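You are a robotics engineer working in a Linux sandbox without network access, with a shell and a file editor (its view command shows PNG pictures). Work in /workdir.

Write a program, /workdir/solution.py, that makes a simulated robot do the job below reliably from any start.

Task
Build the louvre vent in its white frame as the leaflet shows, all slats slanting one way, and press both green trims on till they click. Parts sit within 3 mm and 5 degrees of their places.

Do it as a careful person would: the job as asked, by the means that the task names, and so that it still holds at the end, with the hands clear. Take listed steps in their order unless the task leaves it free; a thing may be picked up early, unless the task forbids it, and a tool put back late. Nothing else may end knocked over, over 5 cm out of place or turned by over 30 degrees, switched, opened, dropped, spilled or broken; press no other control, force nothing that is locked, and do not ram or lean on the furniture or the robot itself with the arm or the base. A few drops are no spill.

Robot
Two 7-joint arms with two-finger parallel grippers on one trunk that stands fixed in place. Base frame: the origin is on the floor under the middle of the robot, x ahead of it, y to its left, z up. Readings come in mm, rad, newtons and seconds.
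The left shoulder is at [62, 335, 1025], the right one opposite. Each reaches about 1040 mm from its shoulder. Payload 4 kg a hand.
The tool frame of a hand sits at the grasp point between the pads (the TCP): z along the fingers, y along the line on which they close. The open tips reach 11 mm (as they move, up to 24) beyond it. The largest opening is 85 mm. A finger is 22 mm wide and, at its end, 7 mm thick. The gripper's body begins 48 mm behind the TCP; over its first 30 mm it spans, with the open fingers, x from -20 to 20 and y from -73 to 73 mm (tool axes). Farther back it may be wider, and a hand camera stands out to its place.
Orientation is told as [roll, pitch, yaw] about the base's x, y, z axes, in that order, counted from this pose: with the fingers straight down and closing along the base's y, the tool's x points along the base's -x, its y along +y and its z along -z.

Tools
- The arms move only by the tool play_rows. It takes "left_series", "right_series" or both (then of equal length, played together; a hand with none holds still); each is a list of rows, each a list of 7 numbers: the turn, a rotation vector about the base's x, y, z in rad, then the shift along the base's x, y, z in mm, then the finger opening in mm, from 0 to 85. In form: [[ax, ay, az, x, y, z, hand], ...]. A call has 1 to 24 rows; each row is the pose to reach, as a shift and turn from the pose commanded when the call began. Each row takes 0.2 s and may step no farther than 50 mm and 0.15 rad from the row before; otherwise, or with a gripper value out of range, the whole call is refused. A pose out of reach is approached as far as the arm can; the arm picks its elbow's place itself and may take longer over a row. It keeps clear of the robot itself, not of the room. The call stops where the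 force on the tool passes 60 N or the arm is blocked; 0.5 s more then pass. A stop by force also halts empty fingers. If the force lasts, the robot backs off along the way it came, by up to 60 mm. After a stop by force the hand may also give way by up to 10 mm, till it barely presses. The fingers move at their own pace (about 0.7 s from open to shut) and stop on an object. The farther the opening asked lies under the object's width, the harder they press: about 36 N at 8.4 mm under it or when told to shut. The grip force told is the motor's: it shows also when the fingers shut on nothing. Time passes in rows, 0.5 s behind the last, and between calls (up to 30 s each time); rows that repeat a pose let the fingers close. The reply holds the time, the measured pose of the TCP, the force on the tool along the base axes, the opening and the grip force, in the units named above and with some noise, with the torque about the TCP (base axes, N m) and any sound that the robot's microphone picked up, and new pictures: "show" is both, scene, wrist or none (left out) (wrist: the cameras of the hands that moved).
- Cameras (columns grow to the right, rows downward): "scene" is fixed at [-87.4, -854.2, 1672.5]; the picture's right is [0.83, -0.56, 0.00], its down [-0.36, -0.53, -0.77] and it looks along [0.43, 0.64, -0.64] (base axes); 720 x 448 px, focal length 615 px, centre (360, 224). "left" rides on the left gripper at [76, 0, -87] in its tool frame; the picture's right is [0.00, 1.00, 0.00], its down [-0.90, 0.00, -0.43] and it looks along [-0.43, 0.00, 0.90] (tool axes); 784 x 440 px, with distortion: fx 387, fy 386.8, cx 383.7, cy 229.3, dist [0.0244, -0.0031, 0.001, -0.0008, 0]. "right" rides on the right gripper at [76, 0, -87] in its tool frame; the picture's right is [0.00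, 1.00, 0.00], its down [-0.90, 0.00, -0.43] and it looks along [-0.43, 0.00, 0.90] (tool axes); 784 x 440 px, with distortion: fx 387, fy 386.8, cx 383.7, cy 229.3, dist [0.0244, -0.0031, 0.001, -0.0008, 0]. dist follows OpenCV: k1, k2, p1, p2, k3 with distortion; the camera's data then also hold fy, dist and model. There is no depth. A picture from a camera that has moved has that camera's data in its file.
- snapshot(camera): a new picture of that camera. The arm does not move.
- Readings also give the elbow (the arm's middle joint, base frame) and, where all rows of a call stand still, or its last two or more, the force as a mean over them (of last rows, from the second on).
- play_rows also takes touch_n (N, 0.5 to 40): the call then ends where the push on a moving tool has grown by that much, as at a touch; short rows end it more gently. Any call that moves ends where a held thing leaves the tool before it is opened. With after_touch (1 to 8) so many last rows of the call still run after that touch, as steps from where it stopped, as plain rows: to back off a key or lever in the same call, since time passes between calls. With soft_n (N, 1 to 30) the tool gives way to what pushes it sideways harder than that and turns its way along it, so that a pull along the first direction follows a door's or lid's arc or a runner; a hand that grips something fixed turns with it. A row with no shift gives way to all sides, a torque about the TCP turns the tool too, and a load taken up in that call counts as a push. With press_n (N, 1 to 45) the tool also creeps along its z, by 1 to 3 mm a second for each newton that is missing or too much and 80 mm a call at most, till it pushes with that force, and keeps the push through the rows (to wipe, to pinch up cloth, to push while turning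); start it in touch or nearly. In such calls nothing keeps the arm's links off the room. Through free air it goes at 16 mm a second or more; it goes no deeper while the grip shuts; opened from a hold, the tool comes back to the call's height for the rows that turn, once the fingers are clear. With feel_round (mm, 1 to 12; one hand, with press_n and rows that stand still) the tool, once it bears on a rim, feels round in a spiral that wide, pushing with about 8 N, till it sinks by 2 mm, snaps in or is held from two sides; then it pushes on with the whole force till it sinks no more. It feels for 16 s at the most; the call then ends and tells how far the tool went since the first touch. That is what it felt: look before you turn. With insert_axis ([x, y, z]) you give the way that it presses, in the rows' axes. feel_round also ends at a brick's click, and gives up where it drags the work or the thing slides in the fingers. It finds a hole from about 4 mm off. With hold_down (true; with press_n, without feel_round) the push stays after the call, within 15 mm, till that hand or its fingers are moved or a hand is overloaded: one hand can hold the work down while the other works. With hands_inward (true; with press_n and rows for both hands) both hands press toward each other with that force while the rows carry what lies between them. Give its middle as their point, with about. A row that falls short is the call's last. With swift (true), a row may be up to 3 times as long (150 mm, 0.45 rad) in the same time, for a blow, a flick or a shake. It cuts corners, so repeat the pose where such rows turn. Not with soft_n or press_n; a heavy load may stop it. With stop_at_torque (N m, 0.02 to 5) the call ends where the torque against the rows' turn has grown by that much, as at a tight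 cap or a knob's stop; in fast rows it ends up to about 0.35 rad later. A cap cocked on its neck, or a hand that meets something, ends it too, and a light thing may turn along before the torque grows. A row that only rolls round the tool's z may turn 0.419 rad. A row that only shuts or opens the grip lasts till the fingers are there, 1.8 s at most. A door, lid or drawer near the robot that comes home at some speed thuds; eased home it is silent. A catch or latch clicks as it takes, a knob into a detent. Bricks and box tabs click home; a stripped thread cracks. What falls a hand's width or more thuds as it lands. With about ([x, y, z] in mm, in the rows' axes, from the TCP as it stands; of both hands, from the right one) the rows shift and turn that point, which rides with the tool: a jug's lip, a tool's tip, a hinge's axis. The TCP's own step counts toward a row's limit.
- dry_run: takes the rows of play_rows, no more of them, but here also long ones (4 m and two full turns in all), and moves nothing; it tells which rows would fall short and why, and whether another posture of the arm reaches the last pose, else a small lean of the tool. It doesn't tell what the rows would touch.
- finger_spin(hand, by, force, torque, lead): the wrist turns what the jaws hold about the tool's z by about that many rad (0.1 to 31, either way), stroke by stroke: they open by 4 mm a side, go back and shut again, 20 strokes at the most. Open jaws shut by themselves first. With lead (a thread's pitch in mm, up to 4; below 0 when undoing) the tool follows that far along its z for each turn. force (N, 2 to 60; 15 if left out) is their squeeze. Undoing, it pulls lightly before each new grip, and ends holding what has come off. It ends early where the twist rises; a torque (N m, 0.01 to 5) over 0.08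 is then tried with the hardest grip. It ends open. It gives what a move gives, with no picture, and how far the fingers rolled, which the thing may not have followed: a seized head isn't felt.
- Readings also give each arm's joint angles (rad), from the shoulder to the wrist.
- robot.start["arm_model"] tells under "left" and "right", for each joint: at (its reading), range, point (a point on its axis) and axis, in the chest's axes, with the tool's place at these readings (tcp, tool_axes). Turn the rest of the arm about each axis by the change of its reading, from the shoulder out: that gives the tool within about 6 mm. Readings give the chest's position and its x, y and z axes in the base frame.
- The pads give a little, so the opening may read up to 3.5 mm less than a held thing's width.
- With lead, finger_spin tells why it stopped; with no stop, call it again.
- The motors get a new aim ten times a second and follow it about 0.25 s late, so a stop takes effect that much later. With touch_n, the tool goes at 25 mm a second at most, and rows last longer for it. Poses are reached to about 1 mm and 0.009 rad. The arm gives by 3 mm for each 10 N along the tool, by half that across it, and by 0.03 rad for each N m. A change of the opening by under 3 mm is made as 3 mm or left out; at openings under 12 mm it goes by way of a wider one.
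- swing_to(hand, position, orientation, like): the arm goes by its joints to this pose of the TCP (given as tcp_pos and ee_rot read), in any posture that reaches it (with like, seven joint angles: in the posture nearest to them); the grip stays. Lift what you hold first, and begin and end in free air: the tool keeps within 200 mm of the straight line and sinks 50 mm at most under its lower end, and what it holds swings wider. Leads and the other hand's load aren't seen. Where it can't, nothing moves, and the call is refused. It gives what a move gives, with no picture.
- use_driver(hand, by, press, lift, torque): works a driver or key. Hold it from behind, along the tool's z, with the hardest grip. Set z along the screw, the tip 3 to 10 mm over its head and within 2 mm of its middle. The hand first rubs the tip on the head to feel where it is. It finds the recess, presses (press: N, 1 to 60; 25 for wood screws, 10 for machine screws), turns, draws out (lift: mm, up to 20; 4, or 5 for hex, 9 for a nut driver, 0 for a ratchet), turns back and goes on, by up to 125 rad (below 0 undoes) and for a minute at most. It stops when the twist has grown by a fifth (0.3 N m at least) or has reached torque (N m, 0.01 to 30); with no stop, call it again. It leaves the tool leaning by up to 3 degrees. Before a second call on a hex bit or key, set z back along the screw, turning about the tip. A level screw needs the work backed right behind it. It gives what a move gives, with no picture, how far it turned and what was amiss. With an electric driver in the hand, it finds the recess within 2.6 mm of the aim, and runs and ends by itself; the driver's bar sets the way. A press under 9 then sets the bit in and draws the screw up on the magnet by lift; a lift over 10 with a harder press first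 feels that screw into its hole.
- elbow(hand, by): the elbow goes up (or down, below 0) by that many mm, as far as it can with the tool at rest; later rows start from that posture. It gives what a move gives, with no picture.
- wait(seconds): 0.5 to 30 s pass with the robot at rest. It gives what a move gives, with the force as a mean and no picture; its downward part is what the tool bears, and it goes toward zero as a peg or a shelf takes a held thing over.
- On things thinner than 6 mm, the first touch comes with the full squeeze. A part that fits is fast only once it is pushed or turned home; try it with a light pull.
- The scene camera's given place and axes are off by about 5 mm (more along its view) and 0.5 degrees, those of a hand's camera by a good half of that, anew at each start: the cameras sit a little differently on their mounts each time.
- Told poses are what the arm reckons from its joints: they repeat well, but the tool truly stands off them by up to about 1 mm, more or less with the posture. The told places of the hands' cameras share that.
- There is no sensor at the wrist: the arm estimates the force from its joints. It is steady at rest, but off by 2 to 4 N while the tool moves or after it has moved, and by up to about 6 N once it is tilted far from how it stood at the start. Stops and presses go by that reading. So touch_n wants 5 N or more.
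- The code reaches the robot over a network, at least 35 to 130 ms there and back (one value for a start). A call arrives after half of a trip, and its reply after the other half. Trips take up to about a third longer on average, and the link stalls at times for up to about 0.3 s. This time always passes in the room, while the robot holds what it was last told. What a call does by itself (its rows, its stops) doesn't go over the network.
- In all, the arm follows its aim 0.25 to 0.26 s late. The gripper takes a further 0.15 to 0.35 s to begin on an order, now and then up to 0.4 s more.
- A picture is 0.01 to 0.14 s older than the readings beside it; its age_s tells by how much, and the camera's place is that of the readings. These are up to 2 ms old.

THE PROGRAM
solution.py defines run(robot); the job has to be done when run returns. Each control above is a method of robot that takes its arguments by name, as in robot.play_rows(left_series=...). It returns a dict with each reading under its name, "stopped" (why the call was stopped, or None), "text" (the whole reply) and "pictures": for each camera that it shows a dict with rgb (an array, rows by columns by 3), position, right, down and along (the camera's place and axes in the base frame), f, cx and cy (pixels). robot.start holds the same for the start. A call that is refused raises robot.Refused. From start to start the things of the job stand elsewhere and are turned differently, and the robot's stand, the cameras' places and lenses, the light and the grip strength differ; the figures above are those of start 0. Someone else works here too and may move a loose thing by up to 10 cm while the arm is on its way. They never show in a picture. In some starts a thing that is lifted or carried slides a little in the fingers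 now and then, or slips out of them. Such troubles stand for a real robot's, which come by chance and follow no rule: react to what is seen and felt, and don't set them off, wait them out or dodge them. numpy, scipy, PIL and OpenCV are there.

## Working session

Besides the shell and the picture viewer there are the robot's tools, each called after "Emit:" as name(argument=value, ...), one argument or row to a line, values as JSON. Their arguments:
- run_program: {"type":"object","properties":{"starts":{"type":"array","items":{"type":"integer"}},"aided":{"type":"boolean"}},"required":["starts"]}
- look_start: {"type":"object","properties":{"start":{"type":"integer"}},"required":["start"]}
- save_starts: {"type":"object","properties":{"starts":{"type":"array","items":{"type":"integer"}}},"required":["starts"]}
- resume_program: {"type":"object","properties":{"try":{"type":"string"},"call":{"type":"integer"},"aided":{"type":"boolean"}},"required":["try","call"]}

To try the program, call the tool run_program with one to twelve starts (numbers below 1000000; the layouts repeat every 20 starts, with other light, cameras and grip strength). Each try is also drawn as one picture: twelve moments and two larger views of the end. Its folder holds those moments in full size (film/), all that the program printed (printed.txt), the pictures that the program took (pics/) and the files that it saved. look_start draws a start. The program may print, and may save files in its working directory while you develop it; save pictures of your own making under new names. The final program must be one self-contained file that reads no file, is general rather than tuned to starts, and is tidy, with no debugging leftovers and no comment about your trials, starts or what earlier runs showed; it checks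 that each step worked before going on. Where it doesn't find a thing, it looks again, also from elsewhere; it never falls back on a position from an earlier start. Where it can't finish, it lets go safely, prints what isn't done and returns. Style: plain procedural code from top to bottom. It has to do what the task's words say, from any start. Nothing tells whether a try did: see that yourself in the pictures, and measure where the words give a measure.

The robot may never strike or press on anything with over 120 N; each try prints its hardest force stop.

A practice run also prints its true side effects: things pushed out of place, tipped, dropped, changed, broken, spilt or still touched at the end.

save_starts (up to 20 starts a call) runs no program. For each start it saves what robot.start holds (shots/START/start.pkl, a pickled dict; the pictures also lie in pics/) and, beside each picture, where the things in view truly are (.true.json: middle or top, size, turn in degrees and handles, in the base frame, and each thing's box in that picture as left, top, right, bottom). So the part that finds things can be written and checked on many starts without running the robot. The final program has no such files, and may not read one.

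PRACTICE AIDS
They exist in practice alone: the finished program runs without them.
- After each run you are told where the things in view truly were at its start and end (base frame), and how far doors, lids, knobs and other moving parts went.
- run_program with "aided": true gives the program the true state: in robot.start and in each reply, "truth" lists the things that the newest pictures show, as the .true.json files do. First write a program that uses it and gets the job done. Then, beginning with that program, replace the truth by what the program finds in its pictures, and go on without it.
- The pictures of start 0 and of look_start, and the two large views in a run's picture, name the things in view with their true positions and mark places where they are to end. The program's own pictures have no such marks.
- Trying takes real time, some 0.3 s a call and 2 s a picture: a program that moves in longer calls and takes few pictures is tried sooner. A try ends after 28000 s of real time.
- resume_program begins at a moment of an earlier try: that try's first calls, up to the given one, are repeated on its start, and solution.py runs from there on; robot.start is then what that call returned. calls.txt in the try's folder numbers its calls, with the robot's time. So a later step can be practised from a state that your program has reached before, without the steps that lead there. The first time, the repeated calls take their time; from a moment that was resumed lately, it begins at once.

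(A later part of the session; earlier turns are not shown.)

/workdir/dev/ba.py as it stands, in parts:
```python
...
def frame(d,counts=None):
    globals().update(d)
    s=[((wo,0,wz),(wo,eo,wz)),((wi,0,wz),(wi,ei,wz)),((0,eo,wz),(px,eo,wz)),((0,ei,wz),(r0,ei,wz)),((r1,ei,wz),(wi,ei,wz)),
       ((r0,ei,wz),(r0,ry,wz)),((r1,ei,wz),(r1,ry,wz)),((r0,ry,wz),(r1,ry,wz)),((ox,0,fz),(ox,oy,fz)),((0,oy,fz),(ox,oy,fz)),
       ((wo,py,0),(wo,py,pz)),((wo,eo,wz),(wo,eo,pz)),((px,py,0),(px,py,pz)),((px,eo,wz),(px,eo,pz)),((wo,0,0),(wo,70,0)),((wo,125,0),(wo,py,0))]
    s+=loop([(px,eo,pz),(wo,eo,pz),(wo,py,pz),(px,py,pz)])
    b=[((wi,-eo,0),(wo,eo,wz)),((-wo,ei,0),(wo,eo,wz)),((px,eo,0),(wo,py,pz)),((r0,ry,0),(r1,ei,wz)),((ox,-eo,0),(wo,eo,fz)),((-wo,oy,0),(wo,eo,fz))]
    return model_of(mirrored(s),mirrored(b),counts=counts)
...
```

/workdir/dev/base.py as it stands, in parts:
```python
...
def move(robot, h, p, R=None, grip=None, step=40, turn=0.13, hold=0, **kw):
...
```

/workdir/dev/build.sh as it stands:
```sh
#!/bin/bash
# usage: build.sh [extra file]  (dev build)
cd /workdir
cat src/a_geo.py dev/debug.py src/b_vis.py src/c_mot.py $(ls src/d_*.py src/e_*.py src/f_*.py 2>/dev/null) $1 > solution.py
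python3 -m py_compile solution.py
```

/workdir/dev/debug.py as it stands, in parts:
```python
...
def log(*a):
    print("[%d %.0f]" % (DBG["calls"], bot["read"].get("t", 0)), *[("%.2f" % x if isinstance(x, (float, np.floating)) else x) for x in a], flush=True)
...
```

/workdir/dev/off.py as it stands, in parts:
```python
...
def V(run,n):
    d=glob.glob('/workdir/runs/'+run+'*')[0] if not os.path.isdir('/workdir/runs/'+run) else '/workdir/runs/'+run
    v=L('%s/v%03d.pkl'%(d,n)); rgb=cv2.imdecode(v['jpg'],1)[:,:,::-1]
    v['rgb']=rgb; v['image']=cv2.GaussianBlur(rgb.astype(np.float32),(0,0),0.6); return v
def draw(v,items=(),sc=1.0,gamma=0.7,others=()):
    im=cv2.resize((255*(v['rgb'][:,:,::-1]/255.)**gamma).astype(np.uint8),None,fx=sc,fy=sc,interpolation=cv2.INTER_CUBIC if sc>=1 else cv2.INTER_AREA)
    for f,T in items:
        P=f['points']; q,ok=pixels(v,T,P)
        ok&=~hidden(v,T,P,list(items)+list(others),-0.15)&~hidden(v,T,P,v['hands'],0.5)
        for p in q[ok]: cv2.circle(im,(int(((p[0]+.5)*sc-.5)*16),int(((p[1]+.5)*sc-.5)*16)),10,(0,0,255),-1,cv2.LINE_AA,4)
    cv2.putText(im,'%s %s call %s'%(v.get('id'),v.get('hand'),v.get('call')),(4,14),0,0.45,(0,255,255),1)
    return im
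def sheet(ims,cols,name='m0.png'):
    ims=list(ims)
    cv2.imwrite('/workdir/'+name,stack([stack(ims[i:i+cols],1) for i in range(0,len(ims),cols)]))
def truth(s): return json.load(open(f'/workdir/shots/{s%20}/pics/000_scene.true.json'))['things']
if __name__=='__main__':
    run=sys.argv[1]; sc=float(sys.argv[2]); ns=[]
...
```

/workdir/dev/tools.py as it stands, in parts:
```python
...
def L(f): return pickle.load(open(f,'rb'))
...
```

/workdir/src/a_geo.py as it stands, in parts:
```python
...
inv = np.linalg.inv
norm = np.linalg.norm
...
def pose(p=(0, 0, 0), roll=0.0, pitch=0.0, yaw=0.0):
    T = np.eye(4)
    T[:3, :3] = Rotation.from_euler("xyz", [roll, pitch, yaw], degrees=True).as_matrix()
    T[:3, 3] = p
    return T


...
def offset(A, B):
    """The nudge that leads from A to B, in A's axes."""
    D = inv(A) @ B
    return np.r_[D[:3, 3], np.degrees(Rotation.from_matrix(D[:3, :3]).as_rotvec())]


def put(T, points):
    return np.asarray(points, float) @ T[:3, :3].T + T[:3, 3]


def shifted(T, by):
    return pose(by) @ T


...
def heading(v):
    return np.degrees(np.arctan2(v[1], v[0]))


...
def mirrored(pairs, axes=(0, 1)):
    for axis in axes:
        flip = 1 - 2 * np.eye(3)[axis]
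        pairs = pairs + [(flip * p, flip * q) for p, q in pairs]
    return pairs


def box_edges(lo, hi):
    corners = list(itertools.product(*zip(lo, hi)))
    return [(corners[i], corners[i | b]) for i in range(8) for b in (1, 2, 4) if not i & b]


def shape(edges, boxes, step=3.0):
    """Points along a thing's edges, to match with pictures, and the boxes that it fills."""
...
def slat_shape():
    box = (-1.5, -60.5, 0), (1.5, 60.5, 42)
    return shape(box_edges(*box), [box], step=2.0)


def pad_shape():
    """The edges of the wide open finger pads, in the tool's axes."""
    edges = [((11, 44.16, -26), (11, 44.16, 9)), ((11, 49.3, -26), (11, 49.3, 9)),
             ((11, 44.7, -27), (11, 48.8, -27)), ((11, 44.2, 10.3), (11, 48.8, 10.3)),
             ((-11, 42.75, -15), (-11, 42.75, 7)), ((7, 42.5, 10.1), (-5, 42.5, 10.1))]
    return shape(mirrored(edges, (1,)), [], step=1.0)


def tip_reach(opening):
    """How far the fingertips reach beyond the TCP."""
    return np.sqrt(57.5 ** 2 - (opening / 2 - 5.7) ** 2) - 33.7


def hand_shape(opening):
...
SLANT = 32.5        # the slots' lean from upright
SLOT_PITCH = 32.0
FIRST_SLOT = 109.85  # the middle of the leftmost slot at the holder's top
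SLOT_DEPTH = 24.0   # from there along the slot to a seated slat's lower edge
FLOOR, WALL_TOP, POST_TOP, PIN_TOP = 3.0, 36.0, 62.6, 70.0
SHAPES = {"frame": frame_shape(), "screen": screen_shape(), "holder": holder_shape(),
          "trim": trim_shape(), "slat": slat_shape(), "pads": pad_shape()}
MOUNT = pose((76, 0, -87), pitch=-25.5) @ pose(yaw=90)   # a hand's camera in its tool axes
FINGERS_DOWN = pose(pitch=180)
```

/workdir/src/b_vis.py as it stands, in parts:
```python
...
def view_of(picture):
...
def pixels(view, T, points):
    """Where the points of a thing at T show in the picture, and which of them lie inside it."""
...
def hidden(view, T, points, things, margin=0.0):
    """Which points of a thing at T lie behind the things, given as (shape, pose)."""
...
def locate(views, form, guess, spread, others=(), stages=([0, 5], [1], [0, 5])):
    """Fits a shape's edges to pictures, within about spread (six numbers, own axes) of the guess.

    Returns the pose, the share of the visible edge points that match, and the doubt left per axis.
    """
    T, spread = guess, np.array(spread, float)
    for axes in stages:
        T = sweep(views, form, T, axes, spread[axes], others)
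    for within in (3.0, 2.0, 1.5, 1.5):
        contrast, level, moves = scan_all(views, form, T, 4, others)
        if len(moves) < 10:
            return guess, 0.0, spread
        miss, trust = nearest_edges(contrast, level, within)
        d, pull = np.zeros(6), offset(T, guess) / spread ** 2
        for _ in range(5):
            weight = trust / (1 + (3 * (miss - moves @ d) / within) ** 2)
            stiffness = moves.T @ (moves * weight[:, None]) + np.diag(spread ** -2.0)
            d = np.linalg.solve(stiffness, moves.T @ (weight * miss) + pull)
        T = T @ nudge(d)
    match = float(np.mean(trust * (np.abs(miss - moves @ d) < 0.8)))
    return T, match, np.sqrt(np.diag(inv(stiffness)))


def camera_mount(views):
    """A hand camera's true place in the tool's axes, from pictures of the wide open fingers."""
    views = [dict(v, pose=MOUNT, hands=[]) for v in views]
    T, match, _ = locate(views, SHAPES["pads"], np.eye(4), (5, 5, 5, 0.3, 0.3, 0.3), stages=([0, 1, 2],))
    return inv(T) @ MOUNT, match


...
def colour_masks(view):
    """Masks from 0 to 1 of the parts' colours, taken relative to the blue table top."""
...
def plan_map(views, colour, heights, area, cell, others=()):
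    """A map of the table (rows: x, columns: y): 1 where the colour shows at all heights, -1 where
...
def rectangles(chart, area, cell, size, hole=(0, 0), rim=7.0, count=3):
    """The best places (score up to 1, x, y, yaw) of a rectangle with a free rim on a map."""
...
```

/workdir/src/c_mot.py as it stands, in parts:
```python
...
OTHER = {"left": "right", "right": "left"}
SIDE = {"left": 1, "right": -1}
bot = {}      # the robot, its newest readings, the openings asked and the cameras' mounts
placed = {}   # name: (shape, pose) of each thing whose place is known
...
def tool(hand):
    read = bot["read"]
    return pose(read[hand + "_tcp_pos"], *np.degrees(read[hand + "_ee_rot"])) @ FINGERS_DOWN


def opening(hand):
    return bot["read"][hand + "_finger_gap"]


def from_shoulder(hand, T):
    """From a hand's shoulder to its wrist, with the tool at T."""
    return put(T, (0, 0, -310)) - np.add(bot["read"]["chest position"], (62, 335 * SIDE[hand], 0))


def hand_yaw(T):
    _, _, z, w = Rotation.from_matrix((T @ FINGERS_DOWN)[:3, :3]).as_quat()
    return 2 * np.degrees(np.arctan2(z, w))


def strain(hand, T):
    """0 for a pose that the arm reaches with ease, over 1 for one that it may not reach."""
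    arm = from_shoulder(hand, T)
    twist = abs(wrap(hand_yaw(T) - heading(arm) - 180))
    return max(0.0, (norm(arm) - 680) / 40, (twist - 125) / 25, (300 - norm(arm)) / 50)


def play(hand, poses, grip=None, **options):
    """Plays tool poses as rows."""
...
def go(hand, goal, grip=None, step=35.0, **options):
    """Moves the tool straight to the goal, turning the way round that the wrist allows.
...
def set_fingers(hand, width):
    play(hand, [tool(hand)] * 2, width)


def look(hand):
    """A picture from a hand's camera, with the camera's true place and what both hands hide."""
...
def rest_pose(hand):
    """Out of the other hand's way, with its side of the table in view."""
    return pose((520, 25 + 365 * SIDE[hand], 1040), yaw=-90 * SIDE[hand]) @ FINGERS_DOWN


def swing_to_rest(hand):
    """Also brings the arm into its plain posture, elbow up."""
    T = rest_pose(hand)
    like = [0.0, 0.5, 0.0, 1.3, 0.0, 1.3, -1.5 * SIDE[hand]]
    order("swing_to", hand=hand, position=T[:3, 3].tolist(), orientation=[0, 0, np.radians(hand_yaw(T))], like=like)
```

View /workdir/start0/pics/000_scene.png

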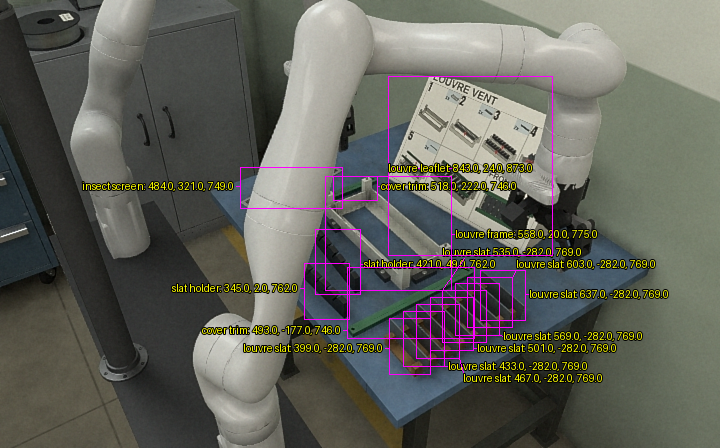

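```bash
cd /workdir && cat dev/x_survey.py && cat > t.py <<'E'
from dev.off import *
sheet([draw(V('006_start%d'%s,n),sc=0.9) for s in (10,12,17) for n in (1,2)],2)
for t in truth(0): print({k:v for k,v in t.items() if k!='box'})
E
python3 t.py
```

```text
def run(robot):
    bot.update(robot=robot, read=dict(robot.start), grip={"left": 85, "right": 85}, mount={"left": MOUNT, "right": MOUNT})
    for hand in OTHER:
        swing_to_rest(hand)
        log(bot["read"][hand+"_joint angles"], tool(hand)[:3,3])
    for hand in OTHER: look(hand)
{'name': 'insect screen', 'centre': [484.0, 321.0, 749.0], 'size': [277.0, 86.0, 18.0], 'yaw': 13.0, 'tilt': 0, 'foot_top_z': [740.0, 758.0]}
{'name': 'slat holder', 'centre': [345.0, 2.0, 762.0], 'size': [278.0, 12.0, 44.0], 'yaw': -86.0, 'tilt': 0, 'foot_top_z': [740.0, 784.0]}
{'name': 'slat holder', 'centre': [421.0, 49.0, 762.0], 'size': [278.0, 12.0, 44.0], 'yaw': -94.0, 'tilt': 0, 'foot_top_z': [740.0, 784.0]}
{'name': 'louvre slat', 'centre': [399.0, -282.0, 769.0], 'size': [3.0, 121.0, 42.0], 'yaw': 0.0, 'tilt': 0, 'foot_top_z': [748.0, 790.0]}
{'name': 'louvre slat', 'centre': [433.0, -282.0, 769.0], 'size': [3.0, 121.0, 42.0], 'yaw': 0.0, 'tilt': 0, 'foot_top_z': [748.0, 790.0]}
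{'name': 'louvre slat', 'centre': [467.0, -282.0, 769.0], 'size': [3.0, 121.0, 42.0], 'yaw': 0.0, 'tilt': 0, 'foot_top_z': [748.0, 790.0]}
{'name': 'louvre slat', 'centre': [501.0, -282.0, 769.0], 'size': [3.0, 121.0, 42.0], 'yaw': 0.0, 'tilt': 0, 'foot_top_z': [748.0, 790.0]}
{'name': 'louvre slat', 'centre': [535.0, -282.0, 769.0], 'size': [3.0, 121.0, 42.0], 'yaw': 0.0, 'tilt': 0, 'foot_top_z': [748.0, 790.0]}
{'name': 'louvre slat', 'centre': [569.0, -282.0, 769.0], 'size': [3.0, 121.0, 42.0], 'yaw': 0.0, 'tilt': 0, 'foot_top_z': [748.0, 790.0]}
{'name': 'louvre slat', 'centre': [603.0, -282.0, 769.0], 'size': [3.0, 121.0, 42.0], 'yaw': 0.0, 'tilt': 0, 'foot_top_z': [748.0, 790.0]}
{'name': 'louvre slat', 'centre': [637.0, -282.0, 769.0], 'size': [3.0, 121.0, 42.0], 'yaw': 0.0, 'tilt': 0, 'foot_top_z': [748.0, 790.0]}
{'name': 'cover trim', 'centre': [518.0, 222.0, 746.0], 'size': [314.0, 21.0, 13.0], 'yaw': 0.0, 'tilt': 0, 'foot_top_z': [740.0, 753.0]}
{'name': 'cover trim', 'centre': [493.0, -177.0, 746.0], 'size': [314.0, 21.0, 13.0], 'yaw': 0.0, 'tilt': 0, 'foot_top_z': [740.0, 753.0]}
{'name': 'louvre frame', 'centre': [558.0, 20.0, 775.0], 'size': [314.0, 130.0, 70.0], 'yaw': -90.0, 'tilt': 0, 'foot_top_z': [740.0, 810.0]}
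{'name': 'louvre leaflet', 'centre': [843.0, 24.0, 873.0], 'size': [420.0, 193.0, 265.0], 'yaw': -80.0, 'tilt': 0, 'foot_top_z': [740.0, 1005.0]}
```

View /workdir/m0.png

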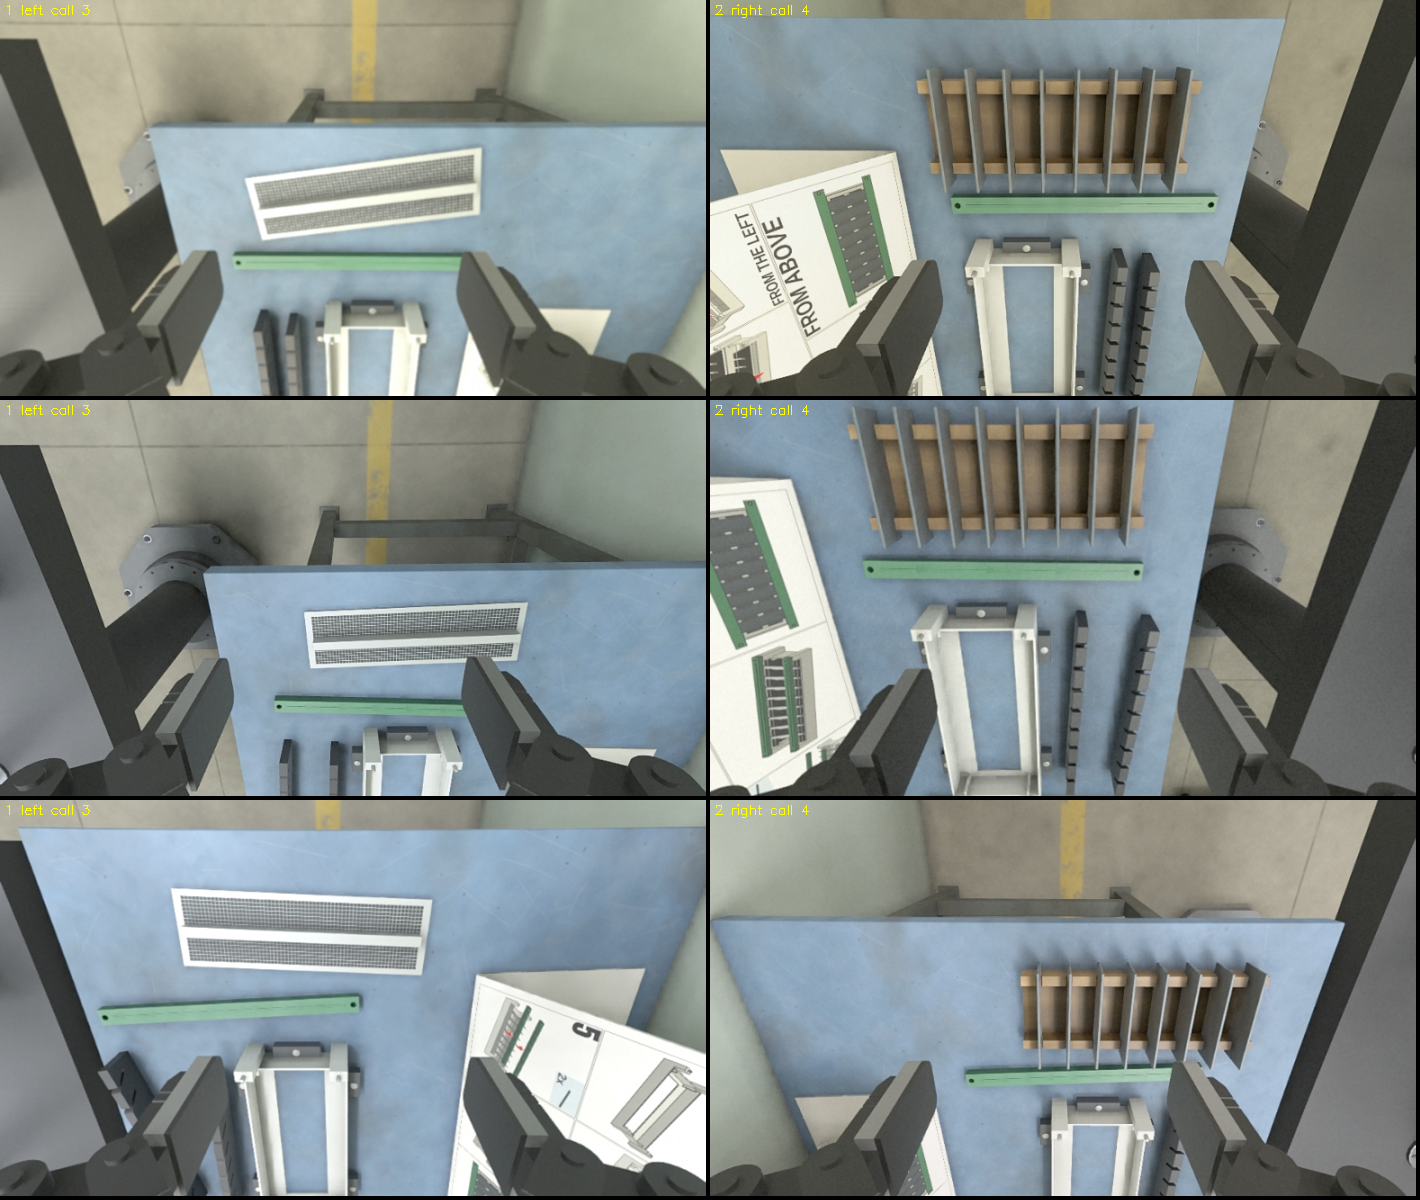

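```bash
cd /workdir && python3 - <<'E'
import re
s=open('src/b_vis.py').read()
s=s.replace('(5, 5, 5, 0.3, 0.3, 0.3), stages=([0, 1, 2],))','(8, 6, 10, 0.3, 0.3, 0.3), stages=([0, 1, 2],))')
open('src/b_vis.py','w').write(s)
E
cat > t.py <<'E'
from dev.off import *
for s in range(20):
    st=L(f'shots/{s}/start.pkl')
    out=[]
    for h in ('left','right'):
        m,q=camera_mount([view_of(st['pictures'][h])])
        out+= [offset(MOUNT,m)[:3],q]
    log(s,*out)
ims=[]
for s in (10,12,17):
    vs=[V('006_start%d'%s,n) for n in (1,2)]
    area=((200,860),(-520,540))
    row=[]
    for c,h in (('grey',(743,)),('white',(743,)),('dark',(745,780)),('green',(752,)),('brown',(750,))):
        row.append(((plan_map(vs,c,h,area,3.0)+1)*127).astype(np.uint8)[::-1,::-1])
    ims+=row
sheet([cv2.cvtColor(i,cv2.COLOR_GRAY2BGR) for i in ims],5)
E
python3 t.py
```

```text
0 [ 2.43  1.99 -1.29] 0.91 [ 1.65  2.35 -0.59] 0.92
1 [ 2.56 -3.13 -3.52] 0.93 [-2.74 -2.41  3.86] 0.92
2 [-1.37  1.9  -3.39] 0.91 [ 0.69  2.37 -0.3 ] 0.91
3 [-3.05  0.34 -0.06] 0.91 [-1.58  1.85 -0.6 ] 0.90
4 [ 1.48 -0.11 -5.41] 0.92 [ 0.14  2.13 -6.63] 0.93
5 [ 3.06 -2.38 -3.71] 0.90 [-0.76 -0.5   4.87] 0.91
6 [ 0.16 -2.13 -0.16] 0.90 [-0.37  2.05 -0.38] 0.91
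7 [ 2.86  1.08 -1.27] 0.92 [ 1.81  0.38 -6.37] 0.90
8 [-1.23  0.18 -6.19] 0.93 [-1.17  1.3  -2.87] 0.93
9 [1.7  0.89 1.11] 0.91 [ 0.63 -0.15  1.88] 0.91
10 [ 2.23  3.46 -4.57] 0.92 [-2.96  1.23  0.31] 0.93
11 [ 2.51 -0.39 -2.14] 0.92 [-3.2  -1.91 -5.62] 0.93
12 [-0.15  0.9  -7.73] 0.93 [-1.03 -1.9  -0.62] 0.90
13 [-2.31 -1.99 -4.94] 0.93 [-1.39  1.99  2.3 ] 0.93
14 [-1.12 -1.67  8.27] 0.88 [-3.83 -2.09  0.2 ] 0.92
15 [-0.08 -1.02  7.4 ] 0.92 [-0.76  2.82  0.06] 0.94
16 [-1.07  1.33 -3.67] 0.92 [-1.68  1.27  0.36] 0.91
17 [-0.34  2.08 -3.35] 0.92 [ 1.08 -0.27 -6.05] 0.93
18 [0.9  0.97 2.68] 0.93 [-3.08  0.81 -4.48] 0.92
19 [-2.47  1.13 -2.66] 0.92 [ 2.24  0.03 -3.49] 0.93
```

View /workdir/m0.png

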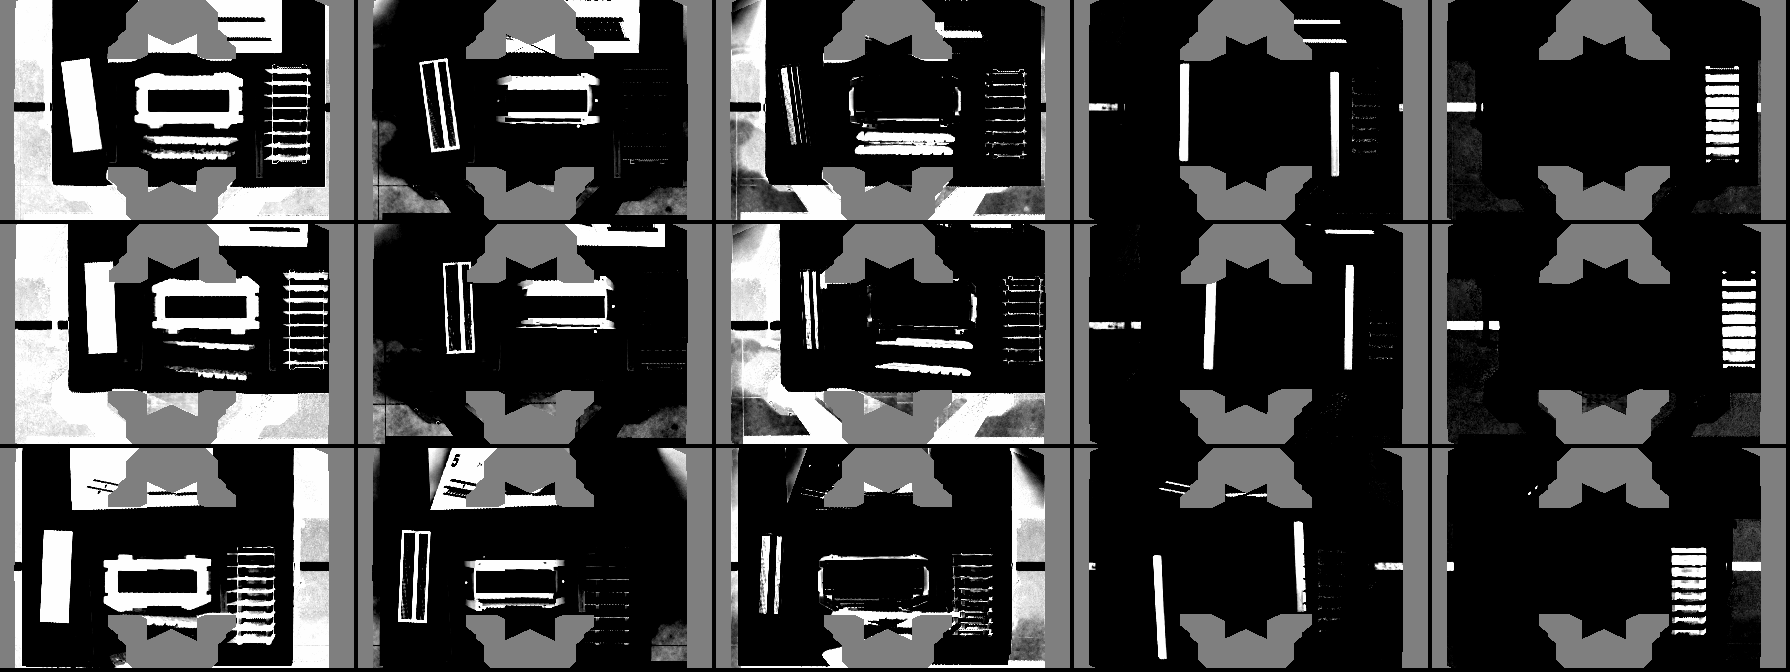

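```bash
cd /workdir && python3 - <<'E'
s=open('src/b_vis.py').read()
s=s.replace('''    match = float(np.mean(trust * (np.abs(miss - moves @ d) < 0.8)))
    return T, match, np.sqrt(np.diag(inv(stiffness)))''','''    hits, say = trust * (np.abs(miss - moves @ d) < 0.8), moves[:, :2] ** 2 + 1e-9
    return T, min(hits.mean(), *(hits @ say / say.sum(0))), np.sqrt(np.diag(inv(stiffness)))''')
open('src/b_vis.py','w').write(s)
s=open('src/a_geo.py').read()
s=s.replace('''def pad_shape():''','''def rack_shape():
    boxes = mirrored([((-136, 0, 0), (136, 46, 7.5)), ((-136, 32, 0), (136, 46, 22))], (1,))
    return shape([e for box in boxes for e in box_edges(*box)], boxes, step=6.0)


def pad_shape():''')
s=s.replace('''"slat": slat_shape(), "pads"''','''"slat": slat_shape(), "rack": rack_shape(), "pads"''')
open('src/a_geo.py','w').write(s)
E
cat > src/d_find.py <<'E'


# ---------------------------------------------------------------- finding the parts

TABLE = 740.0
TABLE_AREA = ((160, 900), (-620, 640))
OUTLINES = {   # colour, heights at which it shows, outline, hole in it
    "frame": ("grey", (3,), (130, 290), (68, 256)),
    "screen": ("grey", (3,), (86, 277), (0, 0)),
    "holder": ("dark", (3, 40), (12, 278), (0, 0)),
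    "trim": ("green", (1, 11), (21, 314), (0, 0)),
    "rack": ("brown", (8,), (92, 272), (0, 0))}


def known(but=None):
    return [(SHAPES[name.split()[0]], T) for name, T in placed.items() if name != but]


def table_height():
    return placed["frame"][2, 3] if "frame" in placed else TABLE


def outlines(kind, views, area, others, count):
    """Rough poses of the things of one kind on the table, with their scores."""
    colour, heights, size, hole = OUTLINES[kind]
    chart = plan_map(views, colour, table_height() + np.array(heights), area, 3.0, others)
    return [(score, pose((x, y, table_height()), yaw=yaw))
            for score, x, y, yaw in rectangles(chart, area, 3.0, size, hole, count=count) if score > 0.25]


def refine(kind, views, guess, others, slack=8.0):
    """The exact pose of a thing that lies near the guess, and how well it matches."""
    fits = []
    for turn in (0, 180) if kind == "holder" else (0,):
        spread = (slack, 1.5 * slack, 1.5 if "frame" in placed else 8, 0.4, 0.4, 4)
        T, match, doubt = locate(views, SHAPES[kind], guess @ pose(yaw=turn), spread, others,
                                 ([0, 5], [1, 2], [0, 2, 5]))
        fits.append((match if doubt[:2].max() < 1.5 else 0.0, T))
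    log("    refine", kind, [round(float(f[0]), 2) for f in fits], T[:3, 3], heading(T[:, 0]), doubt)  #D
    return max(fits, key=lambda fit: fit[0])


def search(kind, views, others, area=TABLE_AREA):
    """The poses of all things of one kind that the pictures show on the table, clearest first."""
    found = []
    for match, T in sorted([refine(kind, views, guess, others) for _, guess in outlines(kind, views, area, others, 4)],
                           key=lambda fit: -fit[0]):
        if match > 0.5 and all(norm((T - U)[:3, 3]) > 10 for U in found):
            found.append(T)
    return found
E
cat > t.py <<'E'
from dev.off import *
for s in (10,12,17):
    st=L(f'shots/{s}/start.pkl')
    vs=[V('006_start%d'%s,n) for n in (1,2)]
    for v in vs:
        m,q=camera_mount([view_of(st['pictures'][v['hand']]),v]); v['pose']=v['tool']@m; log(offset(MOUNT,m),q)
    placed.clear()
    for t in truth(s):
        if 'slat'!=t['name'][-4:]: print(t['name'],t['centre'],t['yaw'],end='; ')
    print()
    t0=time.time()
    F=search('frame',vs,[]); placed['frame']=F[0]
    for k in ('screen','holder','trim'): search(k,vs,known())
    for sc,T in outlines('rack',vs,TABLE_AREA,known(),1): log(sc,T[:3,3],heading(T[:,0]))
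    print(time.time()-t0)
E
python3 t.py
```

```text
[ 2.24  3.51 -4.57  0.06 -0.1  -0.26] 0.87
[-2.94  1.21  0.3   0.12  0.01 -0.05] 0.88
insect screen [544.0, 292.0, 749.0] 8.0; slat holder [403.0, -27.0, 762.0] -90.0; slat holder [443.0, -34.0, 762.0] -91.0; cover trim [530.0, 200.0, 746.0] 0.0; cover trim [488.0, -240.0, 746.0] 0.0; louvre frame [558.0, -30.0, 775.0] -90.0; 
    refine frame [0.85] [558.73 -28.94 738.7 ] 0.05 [0.07 0.25 0.14 0.08 0.11 0.03]
    refine frame [0.08] [530.45 345.62 739.02] -89.89 [0.2  0.25 0.47 0.26 0.17 0.08]
    refine frame [0.11] [ 330.89 -293.25  732.53] 0.15 [0.56 0.21 1.08 0.29 0.22 0.15]
    refine frame [0.2] [ 803.03 -169.12  733.51] -3.99 [1.18 0.52 1.46 0.22 0.3  0.15]
    refine screen [0.88] [543.67 293.47 740.21] -82.08 [0.2  0.29 0.4  0.31 0.21 0.14]
    refine screen [0.52] [ 854.24 -164.2   737.21] 0.02 [1.03 0.45 1.15 0.28 0.22 0.26]
    refine screen [0.21] [689.3  419.91 738.72] -89.94 [0.31 0.29 1.36 0.38 0.37 0.11]
    refine screen [0.17] [388.52 419.37 738.78] -89.86 [0.36 0.26 1.48 0.4  0.39 0.13]
    refine holder [0.84, 0.6] [402.57 -25.1  738.62] 179.87 [0.13 0.48 0.25 0.21 0.18 0.08]
    refine holder [0.33, 0.24] [456.38 -34.67 740.92] 179.19 [0.16 0.69 0.38 0.3  0.22 0.08]
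    refine holder [0.11, 0.1] [689.68 398.99 739.01] 87.11 [0.25 0.49 0.88 0.29 0.3  0.08]
    refine holder [0.05, 0.06] [445.59 383.38 738.07] 88.38 [0.26 0.38 0.97 0.37 0.26 0.1 ]
    refine trim [0.97] [ 488.62 -239.7   739.38] -89.71 [0.21 0.37 0.43 0.38 0.35 0.18]
    refine trim [0.81] [529.59 200.18 737.43] -90.15 [0.9  0.68 1.33 0.39 0.36 0.27]
0.55 [ 529.  -329.   738.7] -90.00
7.801306486129761
[-0.05  0.99 -7.74  0.11 -0.18  0.32] 0.90
[-1.06 -1.86 -0.63 -0.04  0.22  0.14] 0.88
insect screen [606.0, 236.0, 749.0] 2.0; slat holder [418.0, -83.0, 762.0] -94.0; slat holder [494.0, -89.0, 762.0] -92.0; cover trim [573.0, 124.0, 746.0] -2.0; cover trim [577.0, -284.0, 746.0] -1.0; louvre frame [608.0, -80.0, 775.0] -90.0; 
    refine frame [0.87] [608.74 -80.9  738.78] -0.11 [0.07 0.21 0.14 0.08 0.1  0.03]
    refine frame [0.1] [611.99 302.13 740.48] 90.14 [0.22 0.2  0.43 0.22 0.19 0.1 ]
    refine frame [0.13] [701.86 414.13 745.65] -90.08 [0.31 0.31 0.81 0.19 0.33 0.07]
    refine frame [0.2] [396.87 399.77 730.24] -89.87 [0.13 0.18 0.34 0.16 0.17 0.04]
    refine screen [0.96] [607.   236.68 739.87] -87.69 [0.32 0.24 0.5  0.28 0.21 0.17]
    refine screen [0.33] [705.51 377.73 737.15] -89.85 [0.39 0.31 1.16 0.32 0.32 0.13]
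    refine screen [0.46] [ 830.04 -244.65  738.36] -1.49 [0.82 0.24 0.98 0.27 0.23 0.23]
    refine screen [0.28] [404.59 378.21 738.29] -90.14 [0.41 0.26 1.31 0.38 0.32 0.14]
    refine holder [0.92, 0.73] [494.08 -92.17 735.07] 177.50 [0.12 0.38 0.34 0.16 0.18 0.04]
    refine holder [0.86, 0.63] [416.94 -86.78 735.66] 175.43 [0.19 0.38 0.33 0.16 0.22 0.07]
    refine holder [0.53, 0.5] [585.42 262.64 737.62] 92.23 [0.33 0.21 0.56 0.27 0.2  0.16]
    refine holder [0.13, 0.15] [702.1  356.11 740.28] 90.06 [0.36 0.53 0.84 0.32 0.33 0.12]
    refine trim [0.95] [ 577.09 -284.71  739.28] -91.18 [0.18 0.35 0.49 0.37 0.35 0.13]
    refine trim [0.97] [573.79 122.28 737.6 ] 87.71 [1.2  0.44 1.35 0.39 0.36 0.35]
    refine trim [0.48] [553.23 486.59 739.08] 0.15 [0.24 0.68 1.48 0.4  0.38 0.16]
0.53 [ 556.   -383.    738.78] -90.00
7.868629693984985
[-0.35  2.13 -3.38  0.21  0.1  -0.24] 0.87
[ 0.98 -0.27 -6.05  0.05  0.11 -0.22] 0.88
insect screen [473.0, 371.0, 749.0] -2.0; slat holder [260.0, 80.0, 762.0] -78.0; slat holder [348.0, 53.0, 762.0] -91.0; cover trim [380.0, 279.0, 746.0] 3.0; cover trim [481.0, -132.0, 746.0] -177.0; louvre frame [458.0, 70.0, 775.0] -90.0; louvre leaflet [777.0, 117.0, 873.0] -88.0; 
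    refine frame [0.94] [457.22  70.38 738.42] 0.03 [0.07 0.37 0.13 0.12 0.1  0.03]
    refine frame [0.04] [462.98 450.86 754.07] -92.27 [0.25 0.46 1.42 0.37 0.34 0.09]
    refine frame [0.19] [ 239.19 -210.15  744.91] -0.68 [1.25 0.4  1.67 0.16 0.2  0.13]
    refine frame [0.16] [ 415.28 -302.4   737.8 ] -89.85 [0.15 0.18 0.52 0.28 0.18 0.08]
    refine screen [0.88] [472.48 371.72 740.41] 87.74 [0.12 0.25 0.38 0.28 0.22 0.08]
    refine screen [0.2] [ 351.62 -379.82  739.37] -89.88 [0.22 0.27 0.93 0.31 0.32 0.09]
    refine screen [0.2] [ 652.4  -379.14  738.27] -89.92 [0.31 0.24 1.4  0.39 0.39 0.11]
    refine screen [0.31] [814.56 286.42 738.08] -87.94 [0.55 0.58 1.16 0.37 0.33 0.2 ]
    refine holder [0.71, 0.71] [462.49 354.75 737.08] -92.13 [0.16 0.16 0.42 0.25 0.17 0.09]
    refine holder [0.12, 0.08] [ 444.49 -351.69  739.56] 90.06 [0.28 0.44 1.09 0.36 0.26 0.09]
    refine holder [0.04, 0.04] [ 664.74 -355.64  738.02] 90.39 [0.26 0.69 1.32 0.39 0.25 0.09]
    refine holder [0.13, 0.11] [401.52  76.19 738.51] 179.97 [0.32 0.77 0.44 0.33 0.38 0.13]
    refine trim [0.81] [379.19 279.19 738.78] -86.80 [0.38 0.21 0.82 0.31 0.35 0.14]
    refine trim [0.81] [ 481.01 -132.08  737.09] -87.49 [1.   0.6  1.34 0.39 0.36 0.29]
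0.39 [ 421.   -236.    738.42] -90.00
7.846273899078369
```

```bash
cd /workdir && cat > src/d_find.py <<'E'


# ---------------------------------------------------------------- finding the parts

TABLE = 740.0
OUTLINES = {   # colour, heights at which it shows, outline, hole in it
    "frame": ("grey", (3,), (130, 290), (68, 256)),
    "screen": ("grey", (3,), (86, 277), (0, 0)),
    "holder": ("dark", (3, 40), (12, 278), (0, 0)),
    "trim": ("green", (1, 11), (21, 314), (0, 0)),
    "rack": ("brown", (8,), (92, 272), (0, 0))}
CORES = {"frame": ("white", 55, 2), "screen": ("white", 0, 9), "holder": ("dark", 0, 12),
         "trim": ("green", 0, 6), "slat": ("grey", 0, 32)}   # colour, x and z of a line inside it


def kind_of(name):
    return name.split()[0]


def known(*but):
    return [(SHAPES[kind_of(name)], T) for name, T in placed.items() if name not in but]


def table_height():
    return placed["frame"][2, 3] if "frame" in placed else TABLE


def work_area():
    if "frame" not in placed:
        return (300, 820), (-350, 400)
    x, y, _ = placed["frame"][:3, 3]
    return (x - 360, x + 230), (y - 520, y + 520)


def outlines(kind, views, others, count):
    """Rough poses of the things of one kind on the table."""
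    colour, heights, size, hole = OUTLINES[kind]
    chart = plan_map(views, colour, table_height() + np.array(heights), work_area(), 3.0, others)
    return [pose((x, y, table_height()), yaw=yaw)
            for score, x, y, yaw in rectangles(chart, work_area(), 3.0, size, hole, count=count) if score > 0.25]


def colour_share(kind, views, T, others):
    """How much of a thing at T shows its proper colour."""
    colour, x, z = CORES[kind]
    core = np.array([(x, y, z) for y in np.linspace(-0.9, 0.9, 40) * SHAPES[kind]["boxes"][0, 1, 1]])
    seen = [0.0]
    for view in views:
        q, ok = pixels(view, T, core)
        q = np.rint(q[ok & ~hidden(view, T, core, others + view["hands"], 1.0)]).astype(int)
        seen += list(colour_masks(view)[colour][q[:, 1], q[:, 0]])
    return np.mean(seen)


def refine(kind, views, guess, others, slack=8.0):
    """How well a thing that lies near the guess matches the pictures, and its exact pose."""
    fits = []
    for turn in (0, 180) if kind == "holder" else (0,):
        spread = (slack, 1.5 * slack, 2 if "frame" in placed else 8, 0.3, 0.3, 4)
        T, match, doubt = locate(views, SHAPES[kind], guess @ pose(yaw=turn), spread, others,
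                                 ([0, 5], [1, 2], [0, 2, 5]))
        colour = colour_share(kind, views, T, others)
        log("    refine", kind, match, colour, offset(placed.get("frame", np.eye(4)), T), doubt[:3])  #D
        fits.append((match if doubt[:2].max() < 1.8 and colour > 0.5 else 0.0, T))
    return max(fits, key=lambda fit: fit[0])


def search(kind, views, others, count=1):
    """The poses of up to count things of one kind that the pictures show on the table."""
    found = []
    for guess in outlines(kind, views, others, count + 3):
        match, T = refine(kind, views, guess, others + [(SHAPES[kind], U) for U in found])
        if match > 0.5 and all(norm((T - U)[:3, 3]) > 10 for U in found):
            found.append(T)
        if len(found) == count:
            break
    return found


def anchored(view, others):
    """The view with its camera's place corrected so that the frame shows where it is known to be."""
    F = placed["frame"]
    T, match, doubt = locate([view], SHAPES["frame"], F, (2, 2, 2, 0.3, 0.3, 0.3), others, ([0, 1], [0, 2], [1, 2]))
    log("    anchor", view.get("id"), match, offset(F, T), doubt)  #D
    return dict(view, pose=F @ inv(T) @ view["pose"]) if match > 0.5 else view


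def look_from(hand, x, y, height):
    """A picture of the table from above a spot given relative to the frame."""
    go(hand, pose(placed["frame"][:3, 3] + (x, y, height), yaw=-90 * SIDE[hand]) @ FINGERS_DOWN, 85)
    return look(hand)


def find_frame():
    """Calibrates the hands' cameras and finds the frame. Returns the pictures taken."""
    views = []
    for hand in OTHER:
        swing_to_rest(hand)
    for hand in OTHER:
        view = look(hand)
        mount, match = camera_mount([view, view_of(bot["robot"].start["pictures"][hand])])
        log("mount", hand, offset(MOUNT, mount), match)  #D
        if match > 0.6:
            bot["mount"][hand] = mount
        views.append(dict(view, pose=view["tool"] @ bot["mount"][hand]))
    for x, y in ((480, 150), (620, 100), (480, 0), (620, 250), (None, None)):
        found = search("frame", views[-2:], [])
        if found or x is None:
            break
        go("left", pose((x, y, 1040), yaw=-90) @ FINGERS_DOWN)
        views.append(look("left"))
    if found:
        placed["frame"] = found[0]
    return views


def survey(views):
    """Notes the places of the frame, the rack and the loose parts."""
    near = []
    for hand in OTHER:
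        near.append(look_from(hand, -70, 130 * SIDE[hand], 230))
        go(hand, rest_pose(hand))
    match, F = refine("frame", near, placed["frame"], [])
    if match > 0.5:
        placed["frame"] = pose(F[:3, 3], yaw=heading(F[:, 0]))
    views = [anchored(view, []) for view in views[:2] + near]
    for kind, count in (("screen", 1), ("trim", 2), ("holder", 2)):
        for k, T in enumerate(search(kind, views, known(), count)):
            placed[f"{kind} loose {k}"] = T
    for T in outlines("rack", views, known(), 1):
        placed["rack"] = T @ pose(yaw=90)
        for k in range(8):
            placed[f"slat loose {k}"] = placed["rack"] @ pose((34 * (k - 3.5), 0, 8))
    for name, T in placed.items():  #D
        log(name, T[:3, 3], heading(T[:, 0]))  #D
E
cat > src/e_job.py <<'E'


# ---------------------------------------------------------------- handling a part

GRIPS = {"screen": (12, 5.5), "holder": (12, 34.5), "slat": (3, 26.0), "trim": (21, 2.5)}   # width, fingertips' height
ENTRY = {"screen": 33.0, "holder": 33.0, "slat": 26.0, "trim": 7.4}   # from first contact to the seat
HOVER = {"screen": 75.0, "holder": 75.0, "slat": 42.0, "trim": 20.0}
CARRY_HEIGHT = 92.0


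def raised(T, by):
    return T @ pose((0, 0, by))


def clearance(form, T, things):
    """The least distance between a shape at T and the things."""
    least = np.inf
    for other, at in things:
        for points, boxes in ((put(inv(at) @ T, form["points"]), other["boxes"]),
                              (put(inv(T) @ at, other["points"]), form["boxes"])):
            out = np.maximum(boxes[:, 0] - points[:, None], points[:, None] - boxes[:, 1])
            least = min(least, norm(np.maximum(out, 0), axis=-1).min())
    return least


def plan_grip(name, goal, hands):
    """The hand, its pose in the part's axes and the part's goal that make the easiest move."""
    kind, T = kind_of(name), placed[name]
    width, height = GRIPS[kind]
    form, plans = hand_shape(width + 12), []
    near = [(other, at) for other, at in known(name) if norm((at - T)[:3, 3]) < 330]
    offsets = (0,) if kind == "slat" else (0, -32, 32, -64, 64)
    for hand, yaw, lean, along, turn in itertools.product(hands, (90, 270), (0, -10, 10, -20, 20), offsets,
                                                          (0,) if kind == "holder" else (0, 180)):
        tips = pose((0, along, height + 11 * np.sin(np.radians(abs(lean)))), roll=lean)
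        grip = raised(tips @ pose(yaw=yaw) @ FINGERS_DOWN, -tip_reach(width))
        end = goal @ pose(yaw=turn)
        stops = T @ grip, shifted(T @ grip, (0, 0, 90)), end @ grip, raised(end, HOVER[kind] + 20) @ grip
        cost = 10 * sum(strain(hand, U) for U in stops) + abs(lean) / 8 + abs(along) / 20
        cost += sum(norm(from_shoulder(hand, U)) / 400 - 0.3 * SIDE[hand] * U[1, 0] for U in stops[::2])
        plans.append((cost, hand, grip, end))
    best = None
    for cost, hand, grip, end in sorted(plans, key=lambda plan: plan[0]):
        if best and cost > best[0]:
            break
        cost += 2 * max(0.0, 5 - clearance(form, T @ grip, near))
        if not best or cost < best[0]:
            best = cost, hand, grip, end
    log("  plan", name, best[0], best[1], "yaw", hand_yaw(T @ best[2]), hand_yaw(best[3] @ best[2]), best[2][:3, 3], "clear", clearance(form, T @ best[2], near))  #D
    return best[1:]


def travel(hand, goal, grip=None, floor=130.0):
    """Goes up, across at a safe height and down to the goal."""
    here = tool(hand)
    height = max(table_height() + floor, min(here[2, 3], goal[2, 3]))
    for T in (here, goal):
        if T[2, 3] < height - 3 and not go(hand, shifted(T, (0, 0, height - T[2, 3])), grip):
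            return False
    return go(hand, goal, grip)


def rest(hand):
    if norm(offset(tool(hand), rest_pose(hand))) > 10:
        travel(hand, rest_pose(hand), 85)


def pick(name, goal):
    """Takes a loose part. Returns the hand, its pose in the part's axes and the goal, or None."""
    kind = kind_of(name)
    width = GRIPS[kind][0]
    hands = ["right"] if kind == "slat" else list(OTHER)
    for _ in range(4):
        hand, grip, end = plan_grip(name, goal, hands)
        if kind != "slat":
            rest(OTHER[hand])
        above = shifted(placed[name] @ grip, (0, 0, 75))
        travel(hand, above, 60)
        match, T = refine(kind, [look(hand)], placed[name], known(name))
        if match < 0.5:
            return None
        moved = offset(placed[name], T)
        placed[name] = T
        log("  near look", name, match, moved)  #D
        if norm(moved) < 25:
            break
    else:
        return None
    go(hand, shifted(T @ grip, (0, 0, 25)), width + 12)
    if not go(hand, T @ grip, touch_n=8):
        travel(hand, above)
        return None
    log("  at grip", offset(T @ grip, tool(hand)))  #D
    set_fingers(hand, 0)
    grip = inv(T) @ tool(hand)
    log("  gap", opening(hand), bot["read"][hand + "_gripper_force"], bot["read"][hand + "_force"])  #D
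    del placed[name]
    go(hand, shifted(tool(hand), (0, 0, table_height() + CARRY_HEIGHT - T[2, 3])), step=20)
    log("  gap", opening(hand))  #D
    return hand, grip, end


def lookout(hand, kind, goal):
    """Where a hand's camera sees both the frame and a part over its goal."""
    x, y, z = placed["frame"][:3, 3]
    if kind == "slat":
        spot = x, goal[1, 3] + 115 * SIDE[hand], z + 150
    else:
        spot = (x + goal[0, 3]) / 2, y + 200 * SIDE[hand], z + 200
    return pose(spot, yaw=-90 * SIDE[hand]) @ pose(pitch=-14) @ FINGERS_DOWN


def measure(hand, kind, grip):
    """The hand's pose in the held part's axes as both cameras see it, or None."""
    guess, others = tool(hand) @ inv(grip), known()
    views = [anchored(look(h), known("frame") + [(SHAPES[kind], guess)]) for h in (hand, OTHER[hand])]
    centre = pose((0, grip[1, 3], GRIPS[kind][1] + 5))
    T, match, doubt = locate(views, SHAPES[kind], guess, (2, 6, 6, 3, 1, 1), others, ([1, 2, 3], [0, 5], [1, 2, 3]))
    log("  measure", kind, match, offset(guess, T), doubt)  #D
    note(kind, T, views)  #D
    return inv(T) @ tool(hand) if match > 0.4 else None


def settle(hand, goal, **options):
    """Brings the tool to a pose as exactly as the arm can."""
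    go(hand, goal, step=12, **options)
    for _ in range(4):
        left = offset(tool(hand), goal)
        log("    settle", left)  #D
        if norm(left[:2]) < 0.3 and norm(left[3:]) < 0.15:
            break
        play(hand, [goal] * 2)


def fit(hand, kind, grip, goal):
    """Brings the held part into its place. Returns whether it is there."""
    high = shifted(raised(goal, HOVER[kind]) @ grip, (0, 0, 0))
    high = shifted(high, (0, 0, max(0.0, table_height() + CARRY_HEIGHT - raised(goal, HOVER[kind])[2, 3])))
    go(hand, high, step=25)
    go(hand, raised(goal, HOVER[kind]) @ grip)
    travel(OTHER[hand], lookout(OTHER[hand], kind, goal), 85)
    for attempt in range(3):
        seen = measure(hand, kind, grip)
        if seen is not None:
            grip = seen
        settle(hand, raised(goal, ENTRY[kind] + 4) @ grip)
        seen = measure(hand, kind, grip)  #D
        log("  before", offset(goal, tool(hand) @ inv(grip)), bot["read"][hand + "_force"])  #D
        go(hand, raised(goal, -2) @ grip, step=5, touch_n=7)
        left = offset(goal, tool(hand) @ inv(grip))
        log("  after", left, bot["read"][hand + "_force"])  #D
        if left[2] < (6 if kind == "trim" else 2.5):
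            return True
        go(hand, raised(goal, ENTRY[kind] + 8) @ grip)
    return False


def let_go(hand, kind):
    set_fingers(hand, GRIPS[kind][0] + 12)
    go(hand, raised(tool(hand), -50), step=20)


def inspect(hand, kind, goal):
    """The part's pose if it sits in its place, else None."""
    views = [anchored(look(h), known("frame") + [(SHAPES[kind], goal)]) for h in (hand, OTHER[hand])]
    T, match, doubt = locate(views, SHAPES[kind], goal, (2, 2, 3, 1, 1, 1), known(), ([2], [0, 5], [1, 2]))
    log("  inspect", kind, match, offset(goal, T), doubt)  #D
    note(kind, T, views)  #D
    return T


def steps():
    """The parts in the leaflet's order, each with its place in the frame's axes."""
    yield "screen", pose((0, 0, FLOOR))
    yield "holder far", pose((55, 0, FLOOR))
    yield "holder near", pose((-55, 0, FLOOR))
    for k in range(8):
        mouth = pose((0, FIRST_SLOT - SLOT_PITCH * k, FLOOR + 44), roll=SLANT)
        yield f"slat {k + 1}", mouth @ pose((0, -0.5, -SLOT_DEPTH), yaw=90)
    yield "trim far", pose((54.5, 0, POST_TOP))
    yield "trim near", pose((-54.5, 0, POST_TOP))


def install(name, goal):
    kind = kind_of(name)
    loose = [n for n in placed if n.startswith(kind + " loose")]
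    source = min(loose, key=lambda n: norm((placed[n] - goal)[:3, 3]) if kind != "slat" else placed[n][0, 3])
    held = pick(source, goal)
    if held is None:
        return False
    hand, grip, end = held
    ok = fit(hand, kind, grip, end)
    let_go(hand, kind)
    placed[name] = inspect(hand, kind, end)
    return ok


def run(robot):
    bot.update(robot=robot, read=dict(robot.start), grip={hand: 85 for hand in OTHER},
               mount={hand: MOUNT for hand in OTHER})
    survey(find_frame())
    for name, place in list(steps())[:STOP]:
        log("STEP", name)  #D
        if not install(name, placed["frame"] @ place):
            print("Not done:", name)
            break
    for hand in OTHER:
        rest(hand)
E
cat >> dev/debug.py <<'E'
def note(kind, T, views):
    pickle.dump({"kind": kind, "T": T, "views": [(v["id"], v["pose"]) for v in views]}, open("f%03d.pkl" % views[0]["id"], "wb"))
STOP = 99
E
cat >> dev/off.py <<'E'
E
python3 - <<'E'
s=open('/workdir/dev/off.py').read()
s=s.replace("if __name__=='__main__':","""def note(*a): pass
def RD(run): return glob.glob('/workdir/runs/'+run+'*')[0] if not os.path.isdir('/workdir/runs/'+run) else '/workdir/runs/'+run
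def show_fit(run,n,sc=1.0):
    f=L('%s/f%03d.pkl'%(RD(run),n)); ims=[]
    for i,P in f['views']:
        v=V(run,i); v['pose']=P
        ims.append(draw(v,[(SHAPES[f['kind']],f['T']),(SHAPES['frame'],v['placed']['frame'])],sc,others=[(SHAPES[k.split()[0]],T) for k,T in v['placed'].items() if k!='frame']))
    return ims
if __name__=='__main__' and sys.argv[1]=='f':
    sc=float(sys.argv[3]); sheet(sum([show_fit(sys.argv[2],int(n),sc) for n in sys.argv[4:]],[]),max(1,int(1600/(784*sc))))
elif __name__=='__main__':""")
open('/workdir/dev/off.py','w').write(s)
E
echo "STOP=4" > dev/x.py; dev/build.sh dev/x.py
```

```text
(no output)
```

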